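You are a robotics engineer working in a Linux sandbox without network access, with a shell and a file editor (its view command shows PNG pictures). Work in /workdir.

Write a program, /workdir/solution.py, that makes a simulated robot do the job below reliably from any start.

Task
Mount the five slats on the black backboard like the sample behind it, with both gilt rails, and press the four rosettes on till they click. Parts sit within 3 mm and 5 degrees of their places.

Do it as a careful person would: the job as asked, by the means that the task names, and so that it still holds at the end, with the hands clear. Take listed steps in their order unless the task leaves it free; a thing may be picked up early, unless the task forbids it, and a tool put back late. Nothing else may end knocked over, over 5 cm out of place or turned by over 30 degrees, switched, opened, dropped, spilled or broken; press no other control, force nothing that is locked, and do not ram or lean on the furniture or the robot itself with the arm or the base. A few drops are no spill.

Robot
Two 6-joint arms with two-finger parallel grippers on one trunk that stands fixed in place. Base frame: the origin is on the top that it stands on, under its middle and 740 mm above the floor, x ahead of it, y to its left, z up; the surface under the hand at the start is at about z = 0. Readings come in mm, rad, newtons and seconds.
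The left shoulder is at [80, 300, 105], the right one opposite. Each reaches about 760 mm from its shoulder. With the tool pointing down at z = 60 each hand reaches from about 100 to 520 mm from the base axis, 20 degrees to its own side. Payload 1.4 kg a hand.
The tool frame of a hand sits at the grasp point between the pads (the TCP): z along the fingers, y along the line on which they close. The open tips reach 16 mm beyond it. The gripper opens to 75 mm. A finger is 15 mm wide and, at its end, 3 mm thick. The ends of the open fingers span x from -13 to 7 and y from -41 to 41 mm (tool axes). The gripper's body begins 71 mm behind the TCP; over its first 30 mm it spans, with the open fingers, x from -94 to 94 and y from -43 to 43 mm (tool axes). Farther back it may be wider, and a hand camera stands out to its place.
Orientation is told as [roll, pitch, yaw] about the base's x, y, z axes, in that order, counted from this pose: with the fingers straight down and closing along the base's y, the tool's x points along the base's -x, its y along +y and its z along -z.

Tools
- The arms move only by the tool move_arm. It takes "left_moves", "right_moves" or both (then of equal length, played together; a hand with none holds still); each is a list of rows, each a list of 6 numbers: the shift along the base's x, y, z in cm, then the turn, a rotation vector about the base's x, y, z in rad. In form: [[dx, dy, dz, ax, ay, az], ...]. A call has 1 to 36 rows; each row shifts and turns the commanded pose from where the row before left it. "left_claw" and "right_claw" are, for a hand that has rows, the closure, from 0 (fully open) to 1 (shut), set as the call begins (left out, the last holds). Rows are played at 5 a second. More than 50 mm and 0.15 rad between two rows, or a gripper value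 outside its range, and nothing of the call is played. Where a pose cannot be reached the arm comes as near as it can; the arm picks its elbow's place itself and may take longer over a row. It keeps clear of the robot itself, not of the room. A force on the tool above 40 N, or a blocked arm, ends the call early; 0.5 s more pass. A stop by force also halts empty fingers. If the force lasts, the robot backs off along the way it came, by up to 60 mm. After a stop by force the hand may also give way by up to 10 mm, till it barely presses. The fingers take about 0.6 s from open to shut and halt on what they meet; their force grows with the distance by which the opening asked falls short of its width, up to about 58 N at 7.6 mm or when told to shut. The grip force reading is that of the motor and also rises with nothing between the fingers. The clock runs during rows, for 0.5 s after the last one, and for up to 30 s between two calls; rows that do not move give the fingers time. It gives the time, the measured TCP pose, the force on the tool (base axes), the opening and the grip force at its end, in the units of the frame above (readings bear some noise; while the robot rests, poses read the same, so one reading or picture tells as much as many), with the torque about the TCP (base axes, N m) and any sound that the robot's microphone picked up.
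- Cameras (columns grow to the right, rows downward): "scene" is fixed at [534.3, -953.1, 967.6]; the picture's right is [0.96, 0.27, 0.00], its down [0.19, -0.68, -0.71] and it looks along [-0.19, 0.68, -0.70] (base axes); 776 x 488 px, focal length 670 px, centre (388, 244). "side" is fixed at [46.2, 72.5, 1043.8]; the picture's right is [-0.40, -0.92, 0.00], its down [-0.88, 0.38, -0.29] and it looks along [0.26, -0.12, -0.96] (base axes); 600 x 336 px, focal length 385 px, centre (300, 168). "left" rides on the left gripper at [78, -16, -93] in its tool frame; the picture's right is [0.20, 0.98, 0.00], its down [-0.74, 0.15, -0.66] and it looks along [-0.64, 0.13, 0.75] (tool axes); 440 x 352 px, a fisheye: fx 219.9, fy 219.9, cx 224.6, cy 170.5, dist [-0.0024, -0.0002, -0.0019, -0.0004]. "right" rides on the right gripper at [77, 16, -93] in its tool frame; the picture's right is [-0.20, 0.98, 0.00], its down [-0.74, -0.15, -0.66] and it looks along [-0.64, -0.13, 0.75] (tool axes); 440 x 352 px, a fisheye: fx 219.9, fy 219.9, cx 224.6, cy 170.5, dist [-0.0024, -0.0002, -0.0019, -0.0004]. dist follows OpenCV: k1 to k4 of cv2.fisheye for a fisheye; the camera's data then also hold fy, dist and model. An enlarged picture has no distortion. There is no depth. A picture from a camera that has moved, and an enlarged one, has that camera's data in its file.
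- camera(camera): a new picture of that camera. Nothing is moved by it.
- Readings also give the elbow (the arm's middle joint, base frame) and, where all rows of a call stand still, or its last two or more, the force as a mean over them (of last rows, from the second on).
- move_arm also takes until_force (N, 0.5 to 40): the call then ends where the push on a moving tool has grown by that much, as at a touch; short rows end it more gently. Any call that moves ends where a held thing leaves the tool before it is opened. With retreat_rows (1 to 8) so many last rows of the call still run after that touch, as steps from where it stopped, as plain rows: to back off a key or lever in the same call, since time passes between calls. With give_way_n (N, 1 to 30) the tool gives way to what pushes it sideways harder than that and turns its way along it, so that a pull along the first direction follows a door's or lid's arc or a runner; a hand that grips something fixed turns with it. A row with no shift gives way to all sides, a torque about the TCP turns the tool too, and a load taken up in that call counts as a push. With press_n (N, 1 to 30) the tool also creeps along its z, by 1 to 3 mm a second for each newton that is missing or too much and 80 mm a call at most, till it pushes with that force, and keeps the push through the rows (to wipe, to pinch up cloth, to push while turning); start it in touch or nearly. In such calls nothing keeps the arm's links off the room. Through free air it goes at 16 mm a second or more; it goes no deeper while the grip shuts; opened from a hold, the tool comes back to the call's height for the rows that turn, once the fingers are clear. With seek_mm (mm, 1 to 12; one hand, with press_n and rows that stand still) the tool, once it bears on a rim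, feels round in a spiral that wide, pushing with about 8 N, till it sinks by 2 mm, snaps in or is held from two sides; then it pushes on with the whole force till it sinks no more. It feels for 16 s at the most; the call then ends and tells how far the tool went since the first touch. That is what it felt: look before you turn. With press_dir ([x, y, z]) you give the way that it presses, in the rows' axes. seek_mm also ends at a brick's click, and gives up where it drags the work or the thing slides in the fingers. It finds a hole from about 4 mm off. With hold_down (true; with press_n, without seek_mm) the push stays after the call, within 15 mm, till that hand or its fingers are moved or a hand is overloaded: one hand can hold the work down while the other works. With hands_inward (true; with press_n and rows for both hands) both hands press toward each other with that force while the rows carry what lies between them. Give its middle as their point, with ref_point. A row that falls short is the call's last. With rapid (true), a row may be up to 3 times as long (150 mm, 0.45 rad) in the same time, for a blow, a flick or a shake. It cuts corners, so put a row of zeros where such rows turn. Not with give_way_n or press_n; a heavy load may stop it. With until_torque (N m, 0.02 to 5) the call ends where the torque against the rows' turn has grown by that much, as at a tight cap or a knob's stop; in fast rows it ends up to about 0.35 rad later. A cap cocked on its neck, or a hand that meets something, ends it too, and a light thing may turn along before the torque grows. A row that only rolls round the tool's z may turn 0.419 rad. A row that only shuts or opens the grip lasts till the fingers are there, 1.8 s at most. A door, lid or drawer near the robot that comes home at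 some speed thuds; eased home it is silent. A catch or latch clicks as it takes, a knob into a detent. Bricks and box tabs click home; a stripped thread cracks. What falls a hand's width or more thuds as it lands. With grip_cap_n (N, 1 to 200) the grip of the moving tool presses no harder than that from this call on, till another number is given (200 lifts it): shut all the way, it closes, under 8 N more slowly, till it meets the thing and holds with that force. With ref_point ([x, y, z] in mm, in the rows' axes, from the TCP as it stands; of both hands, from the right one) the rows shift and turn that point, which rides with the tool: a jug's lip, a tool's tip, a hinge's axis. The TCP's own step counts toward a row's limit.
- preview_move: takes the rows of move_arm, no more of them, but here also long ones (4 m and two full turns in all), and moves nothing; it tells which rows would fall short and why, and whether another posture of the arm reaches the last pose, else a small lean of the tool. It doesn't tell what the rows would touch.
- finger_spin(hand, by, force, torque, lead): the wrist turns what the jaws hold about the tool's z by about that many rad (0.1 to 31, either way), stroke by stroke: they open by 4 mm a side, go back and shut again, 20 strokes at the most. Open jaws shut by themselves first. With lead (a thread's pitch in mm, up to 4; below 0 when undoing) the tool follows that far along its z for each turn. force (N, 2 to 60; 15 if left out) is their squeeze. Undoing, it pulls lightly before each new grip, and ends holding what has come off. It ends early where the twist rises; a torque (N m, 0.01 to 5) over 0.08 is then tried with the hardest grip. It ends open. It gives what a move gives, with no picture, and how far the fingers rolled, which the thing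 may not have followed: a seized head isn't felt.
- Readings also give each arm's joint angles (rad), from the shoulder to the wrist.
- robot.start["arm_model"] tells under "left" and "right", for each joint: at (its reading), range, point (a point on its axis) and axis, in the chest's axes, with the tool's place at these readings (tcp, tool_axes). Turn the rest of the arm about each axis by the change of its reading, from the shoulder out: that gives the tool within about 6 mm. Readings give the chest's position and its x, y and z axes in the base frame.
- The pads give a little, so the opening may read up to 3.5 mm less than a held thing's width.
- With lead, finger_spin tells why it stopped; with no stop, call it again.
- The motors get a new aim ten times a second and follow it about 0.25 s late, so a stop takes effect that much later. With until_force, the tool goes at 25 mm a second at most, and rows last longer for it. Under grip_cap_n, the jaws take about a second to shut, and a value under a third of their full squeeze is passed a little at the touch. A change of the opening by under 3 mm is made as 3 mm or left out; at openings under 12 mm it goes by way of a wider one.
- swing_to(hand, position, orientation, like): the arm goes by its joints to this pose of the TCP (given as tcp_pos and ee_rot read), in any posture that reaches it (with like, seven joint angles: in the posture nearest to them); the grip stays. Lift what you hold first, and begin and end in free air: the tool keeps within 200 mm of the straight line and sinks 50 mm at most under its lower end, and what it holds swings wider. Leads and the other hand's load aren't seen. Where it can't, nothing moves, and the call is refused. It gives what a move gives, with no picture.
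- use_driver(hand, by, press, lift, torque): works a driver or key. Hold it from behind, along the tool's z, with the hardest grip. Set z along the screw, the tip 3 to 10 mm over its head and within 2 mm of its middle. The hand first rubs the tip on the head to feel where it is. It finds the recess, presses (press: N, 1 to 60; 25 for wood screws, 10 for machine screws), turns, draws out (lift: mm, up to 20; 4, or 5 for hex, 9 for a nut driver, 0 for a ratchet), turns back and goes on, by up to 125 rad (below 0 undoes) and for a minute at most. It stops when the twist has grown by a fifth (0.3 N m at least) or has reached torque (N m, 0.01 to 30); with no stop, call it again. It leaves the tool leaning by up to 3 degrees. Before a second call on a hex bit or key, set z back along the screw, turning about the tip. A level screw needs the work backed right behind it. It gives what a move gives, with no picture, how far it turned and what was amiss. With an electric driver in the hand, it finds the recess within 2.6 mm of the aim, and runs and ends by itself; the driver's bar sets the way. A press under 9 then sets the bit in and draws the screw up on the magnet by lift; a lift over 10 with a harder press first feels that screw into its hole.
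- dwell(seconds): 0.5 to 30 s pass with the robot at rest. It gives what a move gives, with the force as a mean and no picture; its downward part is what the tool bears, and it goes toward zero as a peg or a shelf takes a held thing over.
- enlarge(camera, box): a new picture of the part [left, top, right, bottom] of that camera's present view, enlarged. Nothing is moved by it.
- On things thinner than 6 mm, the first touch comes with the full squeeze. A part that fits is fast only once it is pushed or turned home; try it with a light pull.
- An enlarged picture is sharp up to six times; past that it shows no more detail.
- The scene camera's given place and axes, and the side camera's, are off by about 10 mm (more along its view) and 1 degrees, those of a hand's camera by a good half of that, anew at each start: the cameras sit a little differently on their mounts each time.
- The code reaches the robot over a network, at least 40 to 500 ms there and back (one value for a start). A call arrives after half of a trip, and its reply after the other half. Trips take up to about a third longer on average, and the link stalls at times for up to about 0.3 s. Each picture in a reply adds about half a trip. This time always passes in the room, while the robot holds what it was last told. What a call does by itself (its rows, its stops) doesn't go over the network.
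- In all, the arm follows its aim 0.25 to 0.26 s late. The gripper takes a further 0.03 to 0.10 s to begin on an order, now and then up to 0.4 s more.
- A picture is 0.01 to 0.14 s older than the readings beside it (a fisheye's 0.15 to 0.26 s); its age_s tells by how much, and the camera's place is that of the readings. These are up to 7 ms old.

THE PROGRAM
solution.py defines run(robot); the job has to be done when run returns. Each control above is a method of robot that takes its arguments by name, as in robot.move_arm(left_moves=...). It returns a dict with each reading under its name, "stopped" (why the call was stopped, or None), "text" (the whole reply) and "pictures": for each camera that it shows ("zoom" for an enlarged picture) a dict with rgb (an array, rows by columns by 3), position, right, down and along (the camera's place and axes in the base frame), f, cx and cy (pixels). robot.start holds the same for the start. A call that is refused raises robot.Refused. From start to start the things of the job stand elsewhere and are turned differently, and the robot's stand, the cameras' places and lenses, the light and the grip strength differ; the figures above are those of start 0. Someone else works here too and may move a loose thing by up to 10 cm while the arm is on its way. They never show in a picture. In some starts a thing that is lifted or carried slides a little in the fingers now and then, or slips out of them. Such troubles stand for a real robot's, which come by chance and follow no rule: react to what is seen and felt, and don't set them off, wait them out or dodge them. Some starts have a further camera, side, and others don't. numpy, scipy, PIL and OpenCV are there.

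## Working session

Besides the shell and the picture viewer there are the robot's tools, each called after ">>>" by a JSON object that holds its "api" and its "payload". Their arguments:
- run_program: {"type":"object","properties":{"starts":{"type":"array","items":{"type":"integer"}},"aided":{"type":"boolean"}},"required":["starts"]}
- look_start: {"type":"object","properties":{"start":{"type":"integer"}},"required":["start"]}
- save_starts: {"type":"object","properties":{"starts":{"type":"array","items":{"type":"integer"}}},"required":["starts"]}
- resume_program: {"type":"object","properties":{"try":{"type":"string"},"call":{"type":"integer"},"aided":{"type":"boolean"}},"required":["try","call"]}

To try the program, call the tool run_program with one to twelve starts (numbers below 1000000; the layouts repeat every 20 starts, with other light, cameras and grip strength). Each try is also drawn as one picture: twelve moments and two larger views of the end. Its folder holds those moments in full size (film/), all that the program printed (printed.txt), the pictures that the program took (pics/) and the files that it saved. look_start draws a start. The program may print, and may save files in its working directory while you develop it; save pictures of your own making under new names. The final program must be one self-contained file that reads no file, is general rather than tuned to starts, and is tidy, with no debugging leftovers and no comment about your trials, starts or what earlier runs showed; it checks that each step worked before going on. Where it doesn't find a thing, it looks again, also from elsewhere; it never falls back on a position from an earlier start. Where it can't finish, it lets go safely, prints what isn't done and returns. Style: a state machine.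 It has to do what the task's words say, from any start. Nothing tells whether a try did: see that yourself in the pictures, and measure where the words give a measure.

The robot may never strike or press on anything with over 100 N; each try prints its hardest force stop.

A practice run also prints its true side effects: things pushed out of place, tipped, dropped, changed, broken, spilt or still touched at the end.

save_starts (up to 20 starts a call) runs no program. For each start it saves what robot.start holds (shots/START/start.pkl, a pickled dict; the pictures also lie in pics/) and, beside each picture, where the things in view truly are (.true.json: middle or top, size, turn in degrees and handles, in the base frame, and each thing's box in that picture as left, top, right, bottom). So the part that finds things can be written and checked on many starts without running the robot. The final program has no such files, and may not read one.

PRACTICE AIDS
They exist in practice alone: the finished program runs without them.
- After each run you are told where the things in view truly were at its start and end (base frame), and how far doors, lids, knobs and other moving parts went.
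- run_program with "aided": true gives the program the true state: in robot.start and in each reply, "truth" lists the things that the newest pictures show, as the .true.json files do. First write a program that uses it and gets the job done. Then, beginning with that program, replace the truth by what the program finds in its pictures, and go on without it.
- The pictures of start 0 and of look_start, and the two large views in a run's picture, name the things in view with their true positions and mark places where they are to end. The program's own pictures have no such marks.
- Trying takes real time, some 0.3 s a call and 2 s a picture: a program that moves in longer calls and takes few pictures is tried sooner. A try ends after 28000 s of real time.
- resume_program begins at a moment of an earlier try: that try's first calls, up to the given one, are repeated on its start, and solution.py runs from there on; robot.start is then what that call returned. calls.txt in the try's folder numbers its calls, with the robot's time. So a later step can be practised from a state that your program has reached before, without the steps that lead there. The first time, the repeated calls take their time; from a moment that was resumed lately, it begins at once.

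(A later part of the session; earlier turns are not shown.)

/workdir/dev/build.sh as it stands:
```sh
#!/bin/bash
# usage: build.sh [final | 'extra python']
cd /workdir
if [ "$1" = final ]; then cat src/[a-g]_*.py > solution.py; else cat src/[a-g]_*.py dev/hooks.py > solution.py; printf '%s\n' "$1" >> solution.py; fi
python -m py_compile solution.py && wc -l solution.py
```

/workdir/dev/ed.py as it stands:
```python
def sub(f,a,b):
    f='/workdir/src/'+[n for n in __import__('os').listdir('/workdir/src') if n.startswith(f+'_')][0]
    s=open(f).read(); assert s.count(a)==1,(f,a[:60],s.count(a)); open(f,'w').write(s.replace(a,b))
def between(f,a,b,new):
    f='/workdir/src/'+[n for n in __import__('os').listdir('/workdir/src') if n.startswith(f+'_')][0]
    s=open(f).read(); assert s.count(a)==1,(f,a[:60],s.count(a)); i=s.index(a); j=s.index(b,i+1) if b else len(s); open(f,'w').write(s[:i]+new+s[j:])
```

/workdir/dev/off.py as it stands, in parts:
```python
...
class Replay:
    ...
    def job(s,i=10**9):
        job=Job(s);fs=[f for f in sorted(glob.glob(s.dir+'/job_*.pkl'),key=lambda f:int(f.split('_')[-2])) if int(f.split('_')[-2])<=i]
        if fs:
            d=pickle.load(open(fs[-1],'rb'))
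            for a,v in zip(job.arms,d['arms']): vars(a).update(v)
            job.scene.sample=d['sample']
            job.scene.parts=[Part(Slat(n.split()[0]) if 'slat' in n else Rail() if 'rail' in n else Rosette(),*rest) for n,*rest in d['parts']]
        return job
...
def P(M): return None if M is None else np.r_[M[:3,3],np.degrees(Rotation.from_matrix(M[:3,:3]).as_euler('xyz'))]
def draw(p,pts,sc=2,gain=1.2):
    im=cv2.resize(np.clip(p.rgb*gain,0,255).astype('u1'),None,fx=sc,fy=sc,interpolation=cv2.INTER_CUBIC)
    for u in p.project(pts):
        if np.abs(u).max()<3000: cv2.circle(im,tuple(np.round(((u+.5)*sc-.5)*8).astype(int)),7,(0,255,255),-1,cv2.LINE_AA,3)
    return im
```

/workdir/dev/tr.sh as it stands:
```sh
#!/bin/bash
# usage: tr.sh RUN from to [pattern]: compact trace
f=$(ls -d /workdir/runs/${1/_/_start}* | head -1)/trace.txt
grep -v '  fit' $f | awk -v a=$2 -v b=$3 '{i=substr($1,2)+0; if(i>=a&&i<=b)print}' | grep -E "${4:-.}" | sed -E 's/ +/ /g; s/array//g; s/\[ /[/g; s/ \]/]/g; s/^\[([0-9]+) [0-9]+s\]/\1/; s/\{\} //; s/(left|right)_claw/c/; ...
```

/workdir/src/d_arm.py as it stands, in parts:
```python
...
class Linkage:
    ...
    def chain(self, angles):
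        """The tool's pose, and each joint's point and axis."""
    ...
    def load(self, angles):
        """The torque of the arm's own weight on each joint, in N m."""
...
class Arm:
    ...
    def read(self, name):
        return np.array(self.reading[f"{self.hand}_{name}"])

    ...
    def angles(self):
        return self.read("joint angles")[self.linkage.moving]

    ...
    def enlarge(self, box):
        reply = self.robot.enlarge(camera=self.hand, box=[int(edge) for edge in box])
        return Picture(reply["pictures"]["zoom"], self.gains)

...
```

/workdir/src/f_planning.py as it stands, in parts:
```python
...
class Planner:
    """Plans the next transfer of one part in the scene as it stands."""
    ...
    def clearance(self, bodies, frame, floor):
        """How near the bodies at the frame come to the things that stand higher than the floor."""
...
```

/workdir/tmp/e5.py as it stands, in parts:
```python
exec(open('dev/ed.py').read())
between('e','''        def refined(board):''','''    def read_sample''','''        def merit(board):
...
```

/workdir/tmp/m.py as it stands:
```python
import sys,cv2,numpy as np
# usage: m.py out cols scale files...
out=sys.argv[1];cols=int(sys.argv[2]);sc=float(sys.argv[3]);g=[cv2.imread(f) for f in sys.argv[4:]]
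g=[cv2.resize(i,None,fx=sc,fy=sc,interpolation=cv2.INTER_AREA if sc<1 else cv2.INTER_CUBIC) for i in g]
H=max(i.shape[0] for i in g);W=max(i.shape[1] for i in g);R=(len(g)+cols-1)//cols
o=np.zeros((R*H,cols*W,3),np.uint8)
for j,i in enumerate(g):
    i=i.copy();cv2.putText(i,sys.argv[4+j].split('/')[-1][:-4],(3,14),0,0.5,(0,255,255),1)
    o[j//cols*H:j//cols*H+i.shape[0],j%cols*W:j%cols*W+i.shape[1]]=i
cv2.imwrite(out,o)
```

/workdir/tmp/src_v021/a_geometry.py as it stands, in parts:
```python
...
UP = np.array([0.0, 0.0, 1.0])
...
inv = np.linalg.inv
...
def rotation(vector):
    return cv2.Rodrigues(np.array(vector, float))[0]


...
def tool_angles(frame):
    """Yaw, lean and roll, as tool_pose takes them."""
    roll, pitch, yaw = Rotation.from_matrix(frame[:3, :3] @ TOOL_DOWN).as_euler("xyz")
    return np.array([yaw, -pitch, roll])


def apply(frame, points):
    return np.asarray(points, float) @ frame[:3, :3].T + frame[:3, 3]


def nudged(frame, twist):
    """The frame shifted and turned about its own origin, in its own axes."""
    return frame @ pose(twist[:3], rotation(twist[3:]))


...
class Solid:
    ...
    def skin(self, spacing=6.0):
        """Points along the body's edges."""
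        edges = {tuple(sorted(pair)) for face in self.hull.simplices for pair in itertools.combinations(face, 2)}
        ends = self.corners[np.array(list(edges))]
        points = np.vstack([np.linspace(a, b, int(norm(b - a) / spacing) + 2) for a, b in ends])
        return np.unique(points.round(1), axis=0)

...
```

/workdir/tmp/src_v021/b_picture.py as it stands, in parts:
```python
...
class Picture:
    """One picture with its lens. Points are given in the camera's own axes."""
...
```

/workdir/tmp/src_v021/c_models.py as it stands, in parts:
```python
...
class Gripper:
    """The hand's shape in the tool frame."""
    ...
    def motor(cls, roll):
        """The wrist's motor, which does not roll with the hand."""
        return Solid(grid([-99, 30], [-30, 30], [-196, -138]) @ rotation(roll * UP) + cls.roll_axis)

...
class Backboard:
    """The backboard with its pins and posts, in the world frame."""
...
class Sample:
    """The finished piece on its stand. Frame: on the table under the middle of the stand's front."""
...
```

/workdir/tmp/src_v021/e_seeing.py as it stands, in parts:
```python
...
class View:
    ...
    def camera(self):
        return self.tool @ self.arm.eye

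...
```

>>> {"api": "run_program", "payload": {"starts": [230,254,402,427,453,464]}}

```text
start 230: the program ran to its end; ended at 984 s after 431 calls; force stops 0; side effects: none; picture: runs/022_start230/film.png
truly, at the start (base frame, mm): small red slat middle [310.0, -219.0, 6.0], turned -97.0 degrees; small blue slat middle [322.0, 302.0, 6.0], turned -93.0 degrees; small purple slat middle [257.0, -139.0, 6.0], turned -87.0 degrees; small green slat middle [297.0, 463.0, 6.0], turned -96.0 degrees; small orange slat middle [277.0, 368.0, 6.0], turned -93.0 degrees; gilt rail middle [501.0, 322.0, 6.0], turned -94.0 degrees; gilt rail middle [492.0, -121.0, 6.0], turned -90.0 degrees; red rosette middle [453.0, 425.0, 9.0], turned 99.0 degrees; red rosette middle [559.0, 340.0, 9.0], turned 107.0 degrees; red rosette middle [632.0, -111.0, 9.0], turned 68.0 degrees; red rosette middle [552.0, -164.0, 9.0], turned -14.0 degrees; medium butterfly key middle [369.0, -327.0, 11.0], turned -86.0 degrees; brass thumb nut middle [464.0, -328.0, 8.0], turned 90.0 degrees; brass thumb nut middle [464.0, -391.0, 8.0], turned 90.0 degrees; pale batten middle [314.0, -393.0, 9.0], turned -89.0 degrees; large butterfly key middle [264.0, -327.0, 11.0], turned -95.0 degrees
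truly, at the end (base frame, mm): small red slat middle [317.0, 196.0, 26.0], turned -90.0 degrees; small blue slat middle [323.0, 142.0, 26.0], turned -90.0 degrees; small purple slat middle [327.0, 87.0, 26.0], turned -90.0 degrees; small green slat middle [323.0, 34.0, 26.0], turned -90.0 degrees; small orange slat middle [317.0, -21.0, 26.0], turned -90.0 degrees; gilt rail middle [345.0, 87.0, 38.0], turned 90.0 degrees; gilt rail middle [250.0, 87.0, 38.0], turned -90.0 degrees; red rosette middle [344.0, 236.0, 53.0], turned 100.0 degrees; red rosette middle [249.0, -60.0, 53.0], turned 46.0 degrees; red rosette middle [249.0, 236.0, 53.0], turned 73.0 degrees; red rosette middle [344.0, -60.0, 53.0], turned -14.0 degrees; large butterfly key middle [264.0, -327.0, 11.0], turned -95.0 degrees; medium butterfly key middle [369.0, -327.0, 11.0], turned -86.0 degrees; pale batten middle [314.0, -393.0, 9.0], turned -89.0 degrees; brass thumb nut middle [464.0, -328.0, 8.0], turned 90.0 degrees; brass thumb nut middle [464.0, -391.0, 8.0], turned 90.0 degrees

start 254: the program ran to its end; ended at 1235 s after 507 calls; force stops 0; side effects: none; picture: runs/022_start254/film.png
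truly, at the start (base frame, mm): small red slat middle [305.0, -318.0, 6.0], turned -90.0 degrees; small blue slat middle [322.0, 202.0, 6.0], turned -87.0 degrees; small purple slat middle [324.0, -230.0, 6.0], turned -86.0 degrees; small green slat middle [261.0, 370.0, 6.0], turned -83.0 degrees; small orange slat middle [362.0, 297.0, 6.0], turned -92.0 degrees; gilt rail middle [498.0, 223.0, 6.0], turned -93.0 degrees; gilt rail middle [480.0, -189.0, 6.0], turned -90.0 degrees; red rosette middle [600.0, 237.0, 9.0], turned -144.0 degrees; red rosette middle [640.0, 186.0, 9.0], turned 102.0 degrees; red rosette middle [586.0, -228.0, 9.0], turned -129.0 degrees; red rosette middle [542.0, -280.0, 9.0], turned 60.0 degrees; medium butterfly key middle [369.0, -427.0, 11.0], turned -86.0 degrees; brass thumb nut middle [464.0, -428.0, 8.0], turned 90.0 degrees; large butterfly key middle [264.0, -427.0, 11.0], turned -95.0 degrees; brass thumb nut middle [464.0, -491.0, 8.0], turned 90.0 degrees; pale batten middle [314.0, -493.0, 9.0], turned -89.0 degrees
truly, at the end (base frame, mm): small red slat middle [316.0, 96.0, 26.0], turned -90.0 degrees; small blue slat middle [322.0, 42.0, 26.0], turned -90.0 degrees; small purple slat middle [327.0, -12.0, 26.0], turned -90.0 degrees; small green slat middle [323.0, -66.0, 26.0], turned -90.0 degrees; small orange slat middle [317.0, -120.0, 26.0], turned -90.0 degrees; gilt rail middle [249.0, -12.0, 38.0], turned -90.0 degrees; gilt rail middle [344.0, -12.0, 38.0], turned -90.0 degrees; red rosette middle [344.0, 136.0, 53.0], turned -131.0 degrees; red rosette middle [658.0, 180.0, 9.0], turned 107.0 degrees; red rosette middle [249.0, -160.0, 53.0], turned 64.0 degrees; red rosette middle [249.0, 136.0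, 53.0], turned 104.0 degrees; large butterfly key middle [264.0, -427.0, 11.0], turned -95.0 degrees; medium butterfly key middle [369.0, -427.0, 11.0], turned -86.0 degrees; pale batten middle [314.0, -493.0, 9.0], turned -89.0 degrees; brass thumb nut middle [464.0, -428.0, 8.0], turned 90.0 degrees; brass thumb nut middle [464.0, -491.0, 8.0], turned 90.0 degrees
Not done: a rosette is not mounted.

start 402: the program ran to its end; ended at 1174 s after 458 calls; force stops 0; side effects: none; picture: runs/022_start402/film.png
truly, at the start (base frame, mm): small red slat middle [266.0, -260.0, 6.0], turned -93.0 degrees; small blue slat middle [240.0, 266.0, 6.0], turned -87.0 degrees; small purple slat middle [280.0, -191.0, 6.0], turned -87.0 degrees; small green slat middle [220.0, 432.0, 6.0], turned -89.0 degrees; small orange slat middle [311.0, 354.0, 6.0], turned -97.0 degrees; gilt rail middle [450.0, 219.0, 6.0], turned -85.0 degrees; gilt rail middle [432.0, -144.0, 6.0], turned -91.0 degrees; red rosette middle [594.0, 230.0, 9.0], turned -112.0 degrees; red rosette middle [526.0, 299.0, 9.0], turned -44.0 degrees; red rosette middle [528.0, -230.0, 9.0], turned 79.0 degrees; brass thumb nut middle [414.0, -378.0, 8.0], turned 90.0 degrees; medium butterfly key middle [319.0, -377.0, 11.0], turned -86.0 degrees; brass thumb nut middle [414.0, -441.0, 8.0], turned 90.0 degrees; pale batten middle [264.0, -443.0, 9.0], turned -89.0 degrees; large butterfly key middle [214.0, -377.0, 11.0], turned -95.0 degrees; thick white washer middle [424.0, -503.0, 4.0], turned 90.0 degrees
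truly, at the end (base frame, mm): small red slat middle [267.0, 146.0, 26.0], turned -90.0 degrees; small blue slat middle [273.0, 92.0, 26.0], turned -90.0 degrees; small purple slat middle [277.0, 38.0, 26.0], turned -90.0 degrees; small green slat middle [273.0, -16.0, 26.0], turned -90.0 degrees; small orange slat middle [266.0, -70.0, 26.0], turned -90.0 degrees; gilt rail middle [294.0, 38.0, 38.0], turned -90.0 degrees; gilt rail middle [199.0, 38.0, 38.0], turned -90.0 degrees; red rosette middle [595.0, 230.0, 9.0], turned -112.0 degrees; red rosette middle [199.0, -110.0, 53.0], turned -149.0 degrees; red rosette middle [294.0, 186.0, 53.0], turned -177.0 degrees; red rosette middle [294.0, -110.0, 53.0], turned 155.0 degrees; large butterfly key middle [214.0, -377.0, 11.0], turned -95.0 degrees; medium butterfly key middle [319.0, -377.0, 11.0], turned -86.0 degrees; pale batten middle [264.0, -443.0, 9.0], turned -89.0 degrees; brass thumb nut middle [414.0, -378.0, 8.0], turned 90.0 degrees; brass thumb nut middle [414.0, -441.0, 8.0], turned 90.0 degrees
Not done: a rosette is not mounted.

start 427: the program ran to its end; ended at 960 s after 388 calls; force stops 0; side effects: none; picture: runs/022_start427/film.png
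truly, at the start (base frame, mm): small red slat middle [272.0, -250.0, 6.0], turned -77.0 degrees; small blue slat middle [330.0, 312.0, 6.0], turned -99.0 degrees; small purple slat middle [263.0, -139.0, 6.0], turned -81.0 degrees; small green slat middle [310.0, 452.0, 6.0], turned -93.0 degrees; small orange slat middle [312.0, 388.0, 6.0], turned -92.0 degrees; gilt rail middle [512.0, 253.0, 6.0], turned -91.0 degrees; gilt rail middle [484.0, -95.0, 6.0], turned -93.0 degrees; red rosette middle [599.0, 321.0, 9.0], turned 94.0 degrees; red rosette middle [657.0, 289.0, 9.0], turned 83.0 degrees; red rosette middle [608.0, -143.0, 9.0], turned -37.0 degrees; red rosette middle [535.0, -174.0, 9.0], turned 74.0 degrees; medium butterfly key middle [369.0, -327.0, 11.0], turned -86.0 degrees; brass thumb nut middle [464.0, -328.0, 8.0], turned 90.0 degrees; brass thumb nut middle [464.0, -391.0, 8.0], turned 90.0 degrees; pale batten middle [314.0, -393.0, 9.0], turned -89.0 degrees; large butterfly key middle [264.0, -327.0, 11.0], turned -95.0 degrees
truly, at the end (base frame, mm): small red slat middle [317.0, 196.0, 26.0], turned -90.0 degrees; small blue slat middle [323.0, 142.0, 26.0], turned -90.0 degrees; small purple slat middle [326.0, 88.0, 26.0], turned -90.0 degrees; small green slat middle [322.0, 35.0, 26.0], turned -90.0 degrees; small orange slat middle [316.0, -20.0, 26.0], turned -90.0 degrees; gilt rail middle [344.0, 88.0, 38.0], turned -90.0 degrees; gilt rail middle [249.0, 89.0, 38.0], turned -90.0 degrees; red rosette middle [344.0, 236.0, 53.0], turned 93.0 degrees; red rosette middle [249.0, 236.0, 53.0], turned 82.0 degrees; red rosette middle [249.0, -60.0, 53.0], turned -128.0 degrees; red rosette middle [344.0, -60.0, 53.0],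 turned 75.0 degrees; large butterfly key middle [264.0, -327.0, 11.0], turned -95.0 degrees; medium butterfly key middle [369.0, -327.0, 11.0], turned -86.0 degrees; pale batten middle [314.0, -393.0, 9.0], turned -89.0 degrees; brass thumb nut middle [464.0, -328.0, 8.0], turned 90.0 degrees; brass thumb nut middle [464.0, -391.0, 8.0], turned 90.0 degrees

start 453: the program ran to its end; ended at 1002 s after 413 calls; force stops 0; side effects: none; picture: runs/022_start453/film.png
truly, at the start (base frame, mm): small red slat middle [212.0, -209.0, 6.0], turned -89.0 degrees; small blue slat middle [344.0, 298.0, 6.0], turned -89.0 degrees; small purple slat middle [324.0, -137.0, 6.0], turned -92.0 degrees; small green slat middle [321.0, 449.0, 6.0], turned -91.0 degrees; small orange slat middle [242.0, 377.0, 6.0], turned -87.0 degrees; gilt rail middle [513.0, 290.0, 6.0], turned -90.0 degrees; gilt rail middle [498.0, -134.0, 6.0], turned -93.0 degrees; red rosette middle [631.0, 294.0, 9.0], turned 83.0 degrees; red rosette middle [447.0, 383.0, 9.0], turned 88.0 degrees; red rosette middle [591.0, -140.0, 9.0], turned 66.0 degrees; red rosette middle [565.0, -219.0, 9.0], turned 91.0 degrees; medium butterfly key middle [369.0, -327.0, 11.0], turned -86.0 degrees; brass thumb nut middle [464.0, -328.0, 8.0], turned 90.0 degrees; brass thumb nut middle [464.0, -391.0, 8.0], turned 90.0 degrees; pale batten middle [314.0, -393.0, 9.0], turned -89.0 degrees; large butterfly key middle [264.0, -327.0, 11.0], turned -95.0 degrees
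truly, at the end (base frame, mm): small red slat middle [317.0, 196.0, 26.0], turned -90.0 degrees; small blue slat middle [323.0, 142.0, 26.0], turned -90.0 degrees; small purple slat middle [327.0, 88.0, 26.0], turned -90.0 degrees; small green slat middle [323.0, 34.0, 26.0], turned -90.0 degrees; small orange slat middle [317.0, -20.0, 26.0], turned -90.0 degrees; gilt rail middle [344.0, 88.0, 38.0], turned -90.0 degrees; gilt rail middle [250.0, 88.0, 38.0], turned -90.0 degrees; red rosette middle [249.0, 236.0, 53.0], turned 92.0 degrees; red rosette middle [344.0, 236.0, 53.0], turned 87.0 degrees; red rosette middle [249.0, -60.0, 53.0], turned -10.0 degrees; red rosette middle [344.0, -60.0, 53.0], turned 92.0 degrees; large butterfly key middle [264.0, -327.0, 11.0], turned -95.0 degrees; medium butterfly key middle [369.0, -327.0, 11.0], turned -86.0 degrees; pale batten middle [314.0, -393.0, 9.0], turned -89.0 degrees; brass thumb nut middle [464.0, -328.0, 8.0], turned 90.0 degrees; brass thumb nut middle [464.0, -391.0, 8.0], turned 90.0 degrees

start 464: the program ran to its end; ended at 1327 s after 480 calls; force stops 0; side effects: none; picture: runs/022_start464/film.png
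truly, at the start (base frame, mm): small red slat middle [335.0, -380.0, 6.0], turned -94.0 degrees; small blue slat middle [252.0, 145.0, 6.0], turned -94.0 degrees; small purple slat middle [352.0, -280.0, 6.0], turned -91.0 degrees; small green slat middle [263.0, 307.0, 6.0], turned -95.0 degrees; small orange slat middle [222.0, 225.0, 6.0], turned -87.0 degrees; gilt rail middle [477.0, 125.0, 6.0], turned -90.0 degrees; gilt rail middle [484.0, -248.0, 6.0], turned -90.0 degrees; red rosette middle [603.0, 154.0, 9.0], turned -62.0 degrees; red rosette middle [615.0, 210.0, 9.0], turned 115.0 degrees; red rosette middle [557.0, -279.0, 9.0], turned 91.0 degrees; red rosette middle [614.0, -261.0, 9.0], turned 121.0 degrees; medium butterfly key middle [369.0, -477.0, 11.0], turned -86.0 degrees; brass thumb nut middle [464.0, -478.0, 8.0], turned 90.0 degrees; large butterfly key middle [264.0, -477.0, 11.0], turned -95.0 degrees; black backboard middle [329.0, -62.0, 29.0], turned -90.0 degrees; brass thumb nut middle [464.0, -541.0, 8.0], turned 90.0 degrees
truly, at the end (base frame, mm): small red slat middle [316.0, 47.0, 26.0], turned -90.0 degrees; small blue slat middle [323.0, -8.0, 26.0], turned -90.0 degrees; small purple slat middle [327.0, -62.0, 26.0], turned -90.0 degrees; small green slat middle [323.0, -116.0, 26.0], turned -90.0 degrees; small orange slat middle [316.0, -170.0, 26.0], turned -90.0 degrees; gilt rail middle [344.0, -62.0, 38.0], turned -90.0 degrees; gilt rail middle [249.0, -62.0, 38.0], turned -90.0 degrees; red rosette middle [344.0, -210.0, 53.0], turned -92.0 degrees; red rosette middle [344.0, 86.0, 53.0], turned 174.0 degrees; red rosette middle [249.0, 86.0, 53.0], turned 151.0 degrees; red rosette middle [249.0, -210.0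, 53.0], turned 122.0 degrees; large butterfly key middle [264.0, -477.0, 11.0], turned -95.0 degrees; medium butterfly key middle [369.0, -477.0, 11.0], turned -86.0 degrees; pale batten middle [314.0, -543.0, 9.0], turned -89.0 degrees; brass thumb nut middle [464.0, -478.0, 8.0], turned 90.0 degrees; brass thumb nut middle [464.0, -541.0, 8.0], turned 90.0 degrees
```

```bash
cd /workdir && dev/sum.sh 022_254 | cut -c1-200 | grep -A40 -m1 rosette; echo; dev/sum.sh 022_402 | cut -c1-200 | grep -A40 -m1 rosette; echo;  dev/sum.sh 022_427 | cut -c1-200 | grep -A40 -m1 rosette; grep -h sample runs/022_start{254,402,427}/trace.txt
```

```text
247 rosette R(253,-223 y0 l20)->(-48,148 y60) c3.7: Ap? SEARCH f80
252 rosette R(243,-265 y15 l20)->(-48,148 y60) c2.2: Ap G C Al... Lo<snap> Re!
276 rosette R(216,-270 y0 l20)->(48,-148 y0) c2.0: Ap? SEARCH f83
281 rosette R(278,-224 y45 l37)->(110,-235 y-0)~ c3.8: Ap G C Al.. Lo Re
301 rosette R(113,-236 y75 l-0)->(-48,-148 y-45) c0.5: Ap G C Al.. Lo<snap> Re!
323 rosette L(300,253 y-15 l20)->(48,148 y-0) c4.9: Ap G C Al... Lo<snap> Re!
346 rosette L(332,214 y-60 l44)->(195,0 y-105)~ c9.8: Ap
350 rosette L(338,208 y-60 l44)->(195,0 y-105)~ c19.2: Ap G C Al.. Lo C Alr.r.r. Lo Rer
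388 rosette L(341,210 y-60 l44)->(195,0 y-105)~ c26.7: Ap G C Al...... Lo C Alr.r.r.?r. Lo Rer
441 rosette L(344,210 y-60 l44)->(195,0 y-105)~ c32.7: Ap G C Al.{ w 22.0 F None stopped in row 3 (left hand): the arm was blocked; the commanded pose is no}.. Lo C Alr.?r. Lo Rer
479 rosette L(350,204 y-45 l44)->(195,0 y-105)~ c37.5: Ap
483 rosette L(351,204 y-60 l43)->(195,0 y-105)~ c55.4: Ap G?
497 rosette NONE SEARCH f71
498 rosette NONE SEARCH f71
499 rosette NONE SEARCH f72
500 rosette NONE SEARCH f70
501 rosette NONE SEARCH f72
502 rosette NONE SEARCH f73
503 rosette NONE SEARCH f72
504 rosette NONE SEARCH f72
505 FINISH end 1235s

248 rosette L(274,262 y30 l10)->(-48,-148 y-75) c1.0: Ap G C Al.. Lo<snap> Re!
268 rosette R(281,-269 y-75 l-0)->(48,-148 y-0) c0.1: Ap G C Al.. Lo<snap> Re!
292 rosette L(340,206 y-75 l44)->(170,260 y-0)~ c12.6: Ap
297 rosette L(344,204 y-75 l44)->(170,260 y-0)~ c19.0: Ap G?
305 rosette L(344,204 y-75 l44)->(170,260 y-0)~ c23.2: Ap G?
316 rosette L(344,201 y-75 l44)->(170,260 y-0)~ c37.9: Ap G?
324 rosette L(344,203 y-75 l44)->(170,260 y-0)~ c36.8: Ap G?
332 rosette R(330,-230 y75 l37)->(195,0 y75)~ c3.8: Ap G C Al.... Lo Re
363 rosette L(195,2 y-75 l10)->(48,148 y-0) c1.3: Ap G C Al.. Lo<snap> Re!
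385 rosette L(344,203 y-75 l44)->(170,260 y-0)~ c42.6: Ap G?
393 rosette L(344,203 y-75 l44)->(170,260 y-0)~ c47.0: Ap G?
401 rosette L(344,203 y-75 l44)->(170,260 y-0)~ c52.3: Ap G?
409 rosette L(345,203 y-75 l44)->(170,260 y-0)~ c55.9: Ap G?
417 rosette L(345,203 y-75 l44)->(170,260 y-0)~ c60.9: Ap G?
425 rosette L(344,203 y-75 l44)->(170,260 y-0)~ c64.6: Ap G?
433 rosette L(342,203 y-60 l44)->(170,260 y-0)~ c33.4: Ap
437 rosette L(344,203 y-75 l44)->(170,260 y-0)~ c69.7: Ap G?
445 rosette L(345,203 y-75 l44)->(170,260 y-0)~ c76.0: Ap G?
456 FINISH end 1174s

240 rosette R(232,-263 y0 l20)->(48,-148 y0) c2.1: Ap G C Al... Lo<snap> Re!
263 rosette R(305,-235 y15 l30)->(170,-260 y15)~ c3.6: Ap G C Alr.r. Lo Rer
285 rosette R(169,-261 y90 l-0)->(-48,-148 y-0) c0.1: Ap G C Al.. Lo<snap> Re!
307 rosette L(301,233 y0 l20)->(48,148 y0) c7.8: Ap G C Al... Lo<snap> Re!
330 rosette L(345,216 y-45 l44)->(110,235 y-0)~ c13.6: Ap
334 rosette L(355,204 y-45 l44)->(110,235 y-0)~ c29.6: Ap G C Alr.r. Lo Rer
354 rosette L(116,236 y45 l-0)->(-48,148 y0) c0.0: Ap G C Al.... Lo<snap> Re!
380 INSPECT.??.?..
387 FINISH end 960s
[21 59s]     sample ['red', 'blue', 'purple', 'green', 'orange'] [243.99   0.34   0.     0.     0.    -0.36]
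[21 58s]     sample ['red', 'blue', 'purple', 'green', 'orange'] [242.1    1.45   0.     0.     0.    -0.51]
[21 63s]     sample ['red', 'blue', 'purple', 'green', 'orange'] [244.63  -2.3    0.     0.     0.    -0.02]
```

```bash
cd /workdir && W=170 dev/tr.sh 022_254 350 388 | grep -v register; echo; W=170 dev/tr.sh 022_402 297 305; ls runs/022_start402/ov | grep -E '^30[0-5]' | tr '\n' ' '; ls runs/022_start254/ov | grep -E '^3(5[3-9]|6[0-9]|7[0-2])' | tr '\n' ' '
```

```text
350 measure rosette [343.8 198.3 1.2 0.0 0.0 -13.0] d [6.2 -6.8 1.2 0.0 0.0 -13.0] sup [77, 79, 81]
350 note rosette loose
350 CHOOSE rosette
350 plan rosette ('left', 'pick', ([338.4, 207.6, 17.6]), ([-59.9, 43.9, -0.0]), 'to', ([195., 0., 0., 0., 0., -45.]), ([-105., 44., 0.]), False, 19.2)
350 APPROACH rosette
351 mv l 11 [437.2, 215.2, 99.5] w 35.5 F [3.0, 0.6, 0.7] 
352 mv l 29 {'c': 0.5} [625.7, 206.1, 58.6] w 35.5 F [1.0, 0.1, 0.1] 
354 measure rosette [345.0 200.5 2.6 0.0 0.0 11.2] d [1.2 2.1 1.4 0. 0.0 11.2] sup [78, 81, 77]
354 note rosette loose
354 GRASP rosette
355 mv l 25 [636.6, 194.0, 30.0] w 35.5 F [-0.1, 0.9, 0.2] 
357 measure rosette [343.5 197.8 1.4 0.0 0.0 10.6] d [-1.5 -2.6 -1.1 0.0 -0.0 10.6] sup [70, 73, 71, 71, 74, 72]
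358 mv l 20 [636.1, 194.9, 28.5] w 35.5 F [-1.6, 1.6, -0.3] 
360 measure rosette [345.3 197.9 0.8 0.1 0.0 1.6] d [1.8 0.1 -0.6 0.0 -0.0 1.6] sup [55, 54, 55, 54, 55, 54]
361 mv l 20 [639.1, 193.0, 28.4] w 35.2 F [2.2, 3.1, 0.5] 
363 measure rosette [345.4 197.0 1.8 0.1 -0.0 9.8] d [0.0 -0.9 1. 0.0 -0.0 9.8] sup [71, 73, 72, 72, 73, 74]
364 mv l 3 {'c': 1.0} [638.6, 189.8, 28.9] w 22.2 F [0.1, 2.3, 0.8] 
364 CARRY rosette
365 mv l 11 [434.2, 197.3, 96.1] w 22.2 F [2.8, 0.7, 0.6] 
366 mv l 32 [496.9, 9.2, 55.9] w 22.2 F [-1.9, 0.8, -0.0] 
366 ALIGN rosette
368 measure rosette [201.7 20.8 33.5 0.0 -1.2 -34.9] d [-0.4 1.0 0.2 0.1 -0.5 9.6] sup [89, 91, 89]
368 misses [6.1 19.5 22.7]
369 mv l 22 [490.5, -11.7, 35.6] w 22.2 F [0.1, -0.0, 0.7] the left forearm leant on something, up to 7 N
371 measure rosette [195.0 1.6 12.7 0.8 0.0 -35.6] d [-0.4 0.5 0.0 0.5 0.1 9.7] sup [90, 91, 88]
371 misses [0.0 1.3 2.6]
371 LOWER rosette
372 mv l 24 [492.2, -14.6, 33.8] w 22.2 F [-3.0, 1.3, 1.3] the left forearm leant on something, up to 12 N
373 mv l 7 [490.8, -13.2, 34.8] w 22.2 F [2.5, -1.2, 0.6] the left forearm leant on something, up to 8 N
373 CARRY rosette
374 mv l 7 [429.7, -2.3, 89.7] w 22.2 F [4.4, -1.5, 0.9] 
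375 mv l 36 [626.5, 207.9, 57.1] w 22.2 F [0.2, 0.2, 0.0] 
375 ALIGN rosette
377 measure rosette [335.1 215.5 30.0 0.6 0.4 0.4] d [-0.2 0.1 -0.0 0.0 0.2 0.0] sup [87, 86, 85]
377 misses [-10.2 18.4 17.1]
378 mv l 21 [637.9, 189.9, 43.1] w 22.2 F [2.9, 0.5, -0.1] 
380 measure rosette [347.5 194.1 15.7 0.6 3.1 9.8] d [0.3 -2.7 -1.0 0.5 3.7 9.9] sup [62, 64, 62, 64, 67, 62]
380 misses [2.1 -2.8 2.8]
381 mv l 20 [634.6, 192.1, 42.1] w 22.2 F [-2.2, -0.4, -0.2] 
383 measure rosette [345.5 196.1 13.5 -0.0 -1. -10.0] d [0.6 -0.6 0.0 -0.1 -1.0 -9.9] sup [61, 64, 64, 62, 66, 62]
383 misses [0.0 -0.9 0.6]
383 LOWER rosette
384 mv l 24 [635.0, 192.7, 30.9] w 22.2 F [0.8, 0.2, -0.0] 
384 RELEASE rosette
385 mv l 3 {'c': 0.5} [635.7, 193.9, 30.9] w 32.2 F [-1.2, 0.2, -0.2] 
386 mv l 7 [626.9, 207.1, 55.6] w 32.2 F [4.7, -0.2, 0.3] 
388 measure rosette [346.6 200.6 2.5 0.1 0.0 -12.4] d [1.2 3.5 0.6 -0.0 0.0 -12.4] sup [74, 82, 85]
388 note rosette loose
388 CHOOSE rosette
388 plan rosette ('left', 'pick', ([341.2, 209.9, 18.9]), ([-60.0, 43.8, 0.1]), 'to', ([195., 0., 0., 0., 0., -45.]), ([-105., 44., 0.]), False, 26.7)
388 APPROACH rosette

297 measure rosette [346.7 193.2 -0.4 0.0 -0.0 6.0] d [4.3 -2.3 -0.4 0.0 -0.0 6.0] sup [85, 78, 82]
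297 note rosette loose
297 CHOOSE rosette
297 plan rosette ('left', 'pick', ([343.9 , 203.6, 15.9]), ([-75.0, 43.9, 0.0]), 'to', ([170., 260., 0., 0., 0., 75.]), ([-0., 44., 0.]), False, 19.0)
297 APPROACH rosette
298 mv l 11 [387.0, 261.5, 91.0] w 35.2 F [2.3, 0.1, 0.7] 
299 mv l 29 {'c': 0.5} [583.0, 256.3, 50.0] w 35.2 F [0.9, 0.0, 0.6] 
301 measure rosette [346.9 193.5 -0.0 0.0 -0.0 6.4] d [0.2 0.3 0.3 0.0 -0.0 6.4] sup [79, 82, 78]
301 note rosette loose
301 GRASP rosette
302 mv l 25 [591.2, 240.5, 17.9] w 35.2 F [1.0, 0.7, 0.4] 
304 measure rosette None d None sup [53, 51, 52, 52, 54, 52]
305 mv l 8 [581.5, 255.8, 42.0] w 35.2 F [0.0, -0.3, -1.0] 
305 CHOOSE rosette
305 plan rosette ('left', 'pick', ([344.1 , 203.9, 16.3]), ([-75.0, 43.9, 0.0]), 'to', ([170., 260., 0., 0., 0., 75.]), ([-0., 44., 0.]), False, 23.2)
305 APPROACH rosette
301_206.jpg 301_207.jpg 301_208.jpg 304_209.jpg 304_210.jpg 304_211.jpg 304_212.jpg 304_213.jpg 304_214.jpg 354_246.jpg 354_247.jpg 354_248.jpg 357_249.jpg 357_250.jpg 357_251.jpg 357_252.jpg 357_253.jpg 357_254.jpg 360_255.jpg 360_256.jpg 360_257.jpg 360_258.jpg 360_259.jpg 360_260.jpg 363_261.jpg 363_262.jpg 363_263.jpg 363_264.jpg 363_265.jpg 363_266.jpg 368_267.jpg 368_268.jpg 368_269.jpg 368_270.jpg 371_271.jpg 371_272.jpg 371_273.jpg 371_274.jpg 
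```

```bash
cd /workdir && grep -c -E "leant|blocked" runs/0{19,20,21,22}*/trace.txt | grep -v ':0'; grep -h -o -E "the (left|right) [a-z' ]+ (leant|struck|hit|ran)[^|]*" runs/0{18,19,20,21,22}*/trace.txt | sort | uniq -c; python tmp/m.py tmp/o.png 1 0.75 runs/022_start402/ov/304_209.jpg runs/022_start254/ov/360_255.jpg
```

```text
runs/022_start254/trace.txt:13
      1 the left forearm leant on something, up to 12 N
      1 the left forearm leant on something, up to 13 N 
      1 the left forearm leant on something, up to 14 N 
      1 the left forearm leant on something, up to 4 N
      2 the left forearm leant on something, up to 5 N
      1 the left forearm leant on something, up to 6 N
      1 the left forearm leant on something, up to 6 N 
      2 the left forearm leant on something, up to 7 N
      1 the left forearm leant on something, up to 8 N
      1 the left forearm leant on something, up to 9 N
      1 the left forearm leant on something, up to 9 N 
```

View /workdir/tmp/o.png

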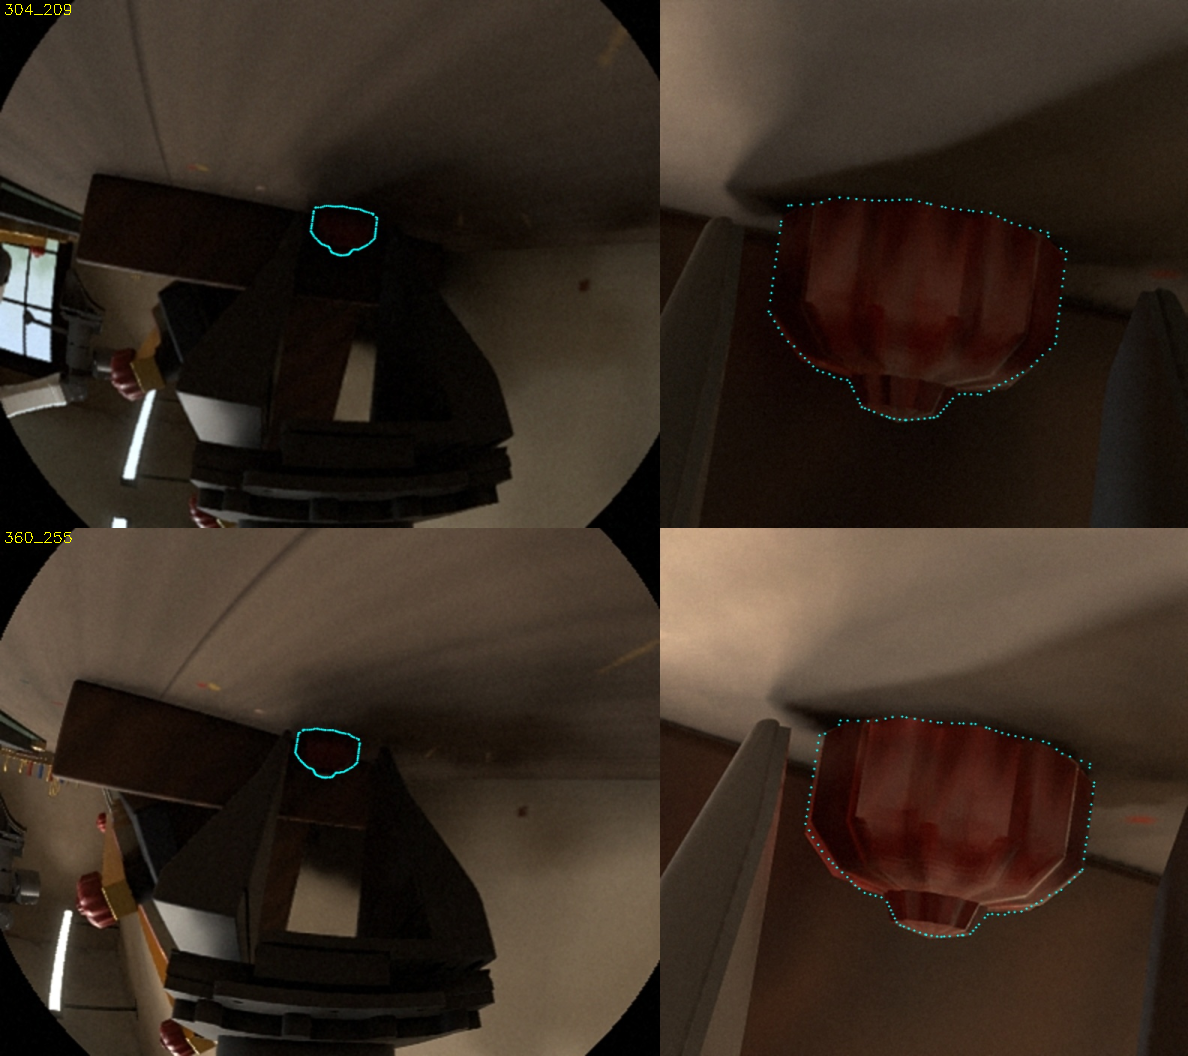

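```bash
cd /workdir && cat > tmp/fa.py <<'P'
exec(open('dev/off.py').read())
R=Replay('022_254');job=R.job(372);a=job.arms[0]
for i in [i for i,(n,k,r) in enumerate(R.L) if n=='move_arm' and 'leant' in r['text']][:6]+[366]:
    a.reading=R.L[i][2]
    zeros,give,base,mounting=a.errors
    bent=a.angles+zeros+give*a.linkage.load(a.angles)
    tool,pts,axes=a.linkage.chain(bent);B=nudged(a.base,base)
    print(i,a.angles,P(a.tool)[:3],np.degrees(tool_angles(a.tool)),re.findall('leant.*',R.L[i][2]['text']))
    if i in(369,372): print(apply(B,pts)[2:].round(0).tolist(),(axes@B[:3,:3].T)[3:].round(2).tolist())
    pl=Planner(job.arms,job.scene,job.scene.parts[-1])
    print('   ',[round(pl.clearance([b],a.tool,0),1) for b in (Gripper.body,Gripper.wrist,Gripper.motor(a.angles[5]),a.lens)])
print([(type(s).__name__,P(job.scene.sample@Sample.board@f)[:3]) for s,f in job.scene.sample_parts])
P
python tmp/fa.py; ls runs/022_start254/film
```

```text
369 [ 0.47  0.88  1.    0.97  0.81 -1.26] [198.06  13.1   28.71] [-105.11   44.3     0.09] ['leant on something, up to 7 N']
[[-19.0, 212.0, 275.0], [206.0, 100.0, 250.0], [254.0, 76.0, 186.0], [213.0, 70.0, 153.0]] [[0.45, 0.89, 0.01], [0.88, -0.44, 0.2], [0.18, 0.68, 0.71]]
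    [np.float64(11.7), 15.0, 15.0, 15.0]
372 [ 0.47  0.87  1.04  0.92  0.79 -1.25] [199.44  10.06  26.19] [-105.09   45.34    0.92] ['leant on something, up to 12 N']
[[-20.0, 213.0, 277.0], [204.0, 101.0, 246.0], [253.0, 76.0, 183.0], [213.0, 69.0, 149.0]] [[0.45, 0.89, 0.01], [0.87, -0.44, 0.23], [0.17, 0.7, 0.7]]
    [np.float64(10.8), 15.0, 15.0, 15.0]
373 [ 0.47  0.88  1.02  0.95  0.8  -1.25] [197.83  11.91  27.56] [-104.65   44.83    0.12] ['leant on something, up to 8 N']
    [np.float64(11.4), 15.0, 15.0, 15.0]
407 [ 0.46  0.88  1.    0.97  0.8  -1.25] [198.5   12.8   30.81] [-103.91   44.73   -0.46] ['leant on something, up to 6 N']
    [np.float64(11.8), 15.0, 15.0, 15.0]
410 [ 0.47  0.87  1.06  0.91  0.81 -1.24] [196.67  12.63  22.65] [-104.5    44.48    0.35] ['leant on something, up to 5 N']
    [np.float64(12.2), 15.0, 15.0, 15.0]
416 [ 0.47  0.87  1.06  0.92  0.81 -1.24] [196.56  12.46  22.75] [-104.5    44.36    0.3 ] ['leant on something, up to 7 N']
    [np.float64(12.6), 15.0, 15.0, 15.0]
366 [ 0.42  0.84  0.99  1.03  0.79 -1.31] [204.44  33.25  49.48] [-105.26   44.9     1.36] []
    [np.float64(11.4), 15.0, 15.0, 15.0]
[('Rail', array([282.54,   0.1 ,  78.02])), ('Rail', array([322.69,  -0.16, 164.12])), ('Rosette', array([272.59, 148.16,  83.09])), ('Rosette', array([ 270.74, -147.83,   83.09])), ('Rosette', array([312.74, 147.91, 169.19])), ('Rosette', array([ 310.88, -148.08,  169.19]))]
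00_0s.png
01_41s.png
02_87s.png
03_127s.png
04_184s.png
05_261s.png
06_407s.png
07_565s.png
08_744s.png
09_880s.png
10_1049s.png
11_1235s.png
```

```bash
cd /workdir && cat >> tmp/fa.py <<'P'
a.reading=R.L[372][2]
print(apply(a.tool,Gripper.motor(a.angles[5]).corners).round(0).tolist())
print(apply(inv(a.linkage.tool(a.linkage.rest)),a.linkage.points).round(1).tolist(),a.linkage.rest,(a.linkage.axes@a.linkage.tool(a.linkage.rest)[:3,:3]).round(2).tolist())
P
python tmp/fa.py | tail -2; cat > tmp/dev_pose.py <<'P'
def run(robot):
    for i,(c,box) in enumerate([('scene',[330,20,630,220]),('scene',[400,40,560,160])]):
        r=robot.enlarge(camera=c,box=box); _pk.dump(r,open(f'z{i}.pkl','wb'))
    r=robot.camera(camera='scene'); _pk.dump(r,open('z2.pkl','wb'))
    try: r=robot.camera(camera='side'); _pk.dump(r,open('z3.pkl','wb'))
    except Exception as e: print(e)
    _pk.dump(dict(robot.start),open('st.pkl','wb'))
P
dev/build.sh "$(cat tmp/dev_pose.py)"; grep -n "" runs/022_start254/calls.txt | sed -n '370,375p' | cut -c1-120
```

```text
[[124.0, 139.0, 197.0], [114.0, 99.0, 156.0], [132.0, 96.0, 237.0], [122.0, 55.0, 197.0], [250.0, 136.0, 169.0], [240.0, 96.0, 128.0], [258.0, 93.0, 209.0], [248.0, 53.0, 169.0]]
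[[339.3, 4.4, 42.4], [319.7, 3.9, 1.3], [208.3, 1.4, -238.0], [-44.0, -0.5, -240.3], [-83.5, -0.3, -166.3], [-44.0, -0.0, -131.0]] [0.01 0.45 1.37 1.34 1.56 0.01] [[-0.01, 0.01, 1.0], [-0.01, 1.0, -0.01], [-0.01, 1.0, -0.01], [-0.01, 1.0, -0.01], [-1.0, -0.01, -0.0], [-0.0, -0.0, -1.0]]
1810 solution.py
370:370 857.2 s camera
371:371 857.4 s enlarge
372:372 863.0 s move_arm
373:373 865.0 s move_arm
374:374 867.0 s move_arm
375:375 874.9 s move_arm
```

>>> {"api": "resume_program", "payload": {"try": "022_254", "call": 372}}

```text
refused: try: one of 021_start298, 021_start166, 021_start319, 021_start230, 021_start337, 021_start254, 022_start427, 022_start453, 022_start230, 022_start402, 022_start464, 022_start254
```

>>> {"api": "resume_program", "payload": {"try": "022_start254", "call": 372}}

```text
start 254: the program ran to its end; ended at 864 s after 4 calls; force stops 0; side effects: sp rosette1 is still touched; picture: runs/023_start254/film.png
truly, at the start (base frame, mm): small red slat middle [305.0, -318.0, 6.0], turned -90.0 degrees; small blue slat middle [322.0, 202.0, 6.0], turned -87.0 degrees; small purple slat middle [324.0, -230.0, 6.0], turned -86.0 degrees; small green slat middle [261.0, 370.0, 6.0], turned -83.0 degrees; small orange slat middle [362.0, 297.0, 6.0], turned -92.0 degrees; gilt rail middle [498.0, 223.0, 6.0], turned -93.0 degrees; gilt rail middle [480.0, -189.0, 6.0], turned -90.0 degrees; red rosette middle [600.0, 237.0, 9.0], turned -144.0 degrees; red rosette middle [640.0, 186.0, 9.0], turned 102.0 degrees; red rosette middle [586.0, -228.0, 9.0], turned -129.0 degrees; red rosette middle [542.0, -280.0, 9.0], turned 60.0 degrees; medium butterfly key middle [369.0, -427.0, 11.0], turned -86.0 degrees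; brass thumb nut middle [464.0, -428.0, 8.0], turned 90.0 degrees; large butterfly key middle [264.0, -427.0, 11.0], turned -95.0 degrees; brass thumb nut middle [464.0, -491.0, 8.0], turned 90.0 degrees; pale batten middle [314.0, -493.0, 9.0], turned -89.0 degrees
truly, at the end (base frame, mm): small red slat middle [316.0, 96.0, 26.0], turned -90.0 degrees; small blue slat middle [322.0, 42.0, 26.0], turned -90.0 degrees; small purple slat middle [327.0, -12.0, 26.0], turned -90.0 degrees; small green slat middle [323.0, -66.0, 26.0], turned -90.0 degrees; small orange slat middle [317.0, -120.0, 26.0], turned -90.0 degrees; gilt rail middle [249.0, -12.0, 38.0], turned -90.0 degrees; gilt rail middle [344.0, -12.0, 38.0], turned -90.0 degrees; red rosette middle [344.0, 136.0, 53.0], turned -131.0 degrees; red rosette middle [493.0, -15.0, 19.0], turned 61.0 degrees; red rosette middle [249.0, -160.0, 53.0], turned 64.0 degrees; red rosette middle [249.0, 136.0, 53.0], turned 104.0 degrees; large butterfly key middle [264.0, -427.0, 11.0], turned -95.0 degrees; medium butterfly key middle [369.0, -427.0, 11.0], turned -86.0 degrees; pale batten middle [314.0, -493.0, 9.0], turned -89.0 degrees; black backboard middle [329.0, -12.0, 29.0], turned -90.0 degrees; brass thumb nut middle [464.0, -428.0, 8.0], turned 90.0 degrees
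```

```bash
cd /workdir && python - <<'P'
exec(open('dev/ed.py').read())
sub('c','''[-196, -138]) @ rotation(roll * UP) + cls.roll_axis)''','''[-196, -138]) @ rotation(-roll * UP) + cls.roll_axis)''')
P
cat > tmp/fb.py <<'P'
exec(open('dev/off.py').read())
R=Replay('022_254');job=R.job(372);a=job.arms[0];a.reading=R.L[372][2]
pl=Planner(job.arms,job.scene,job.scene.parts[-1])
print([round(pl.clearance([b],a.tool,0),1) for b in (Gripper.body,Gripper.wrist,Gripper.motor(a.angles[5]),a.lens)])
B=nudged(a.base,a.errors[2]);ims=[]
for f in sorted(glob.glob('runs/023_start254/z*.pkl')):
    r=pickle.load(open(f,'rb'));d=list(r['pictures'].values())[0];p=Picture(d)
    pts=np.vstack([apply(a.tool,Gripper.motor(a.angles[5]).skin(3)),apply(job.scene.sample@Sample.board,Backboard.slab.skin(6))])
    im=draw(p,apply(inv(p.told_pose)@inv(B),pts),sc=1);ims.append(cv2.resize(im,(int(im.shape[1]*480/im.shape[0]),480)))
cv2.imwrite('tmp/o.png',np.hstack([ims[0],ims[-1]])[...,::-1])
P
python tmp/fb.py
```

```text
[np.float64(10.8), 15.0, np.float64(-2.8), 15.0]
```

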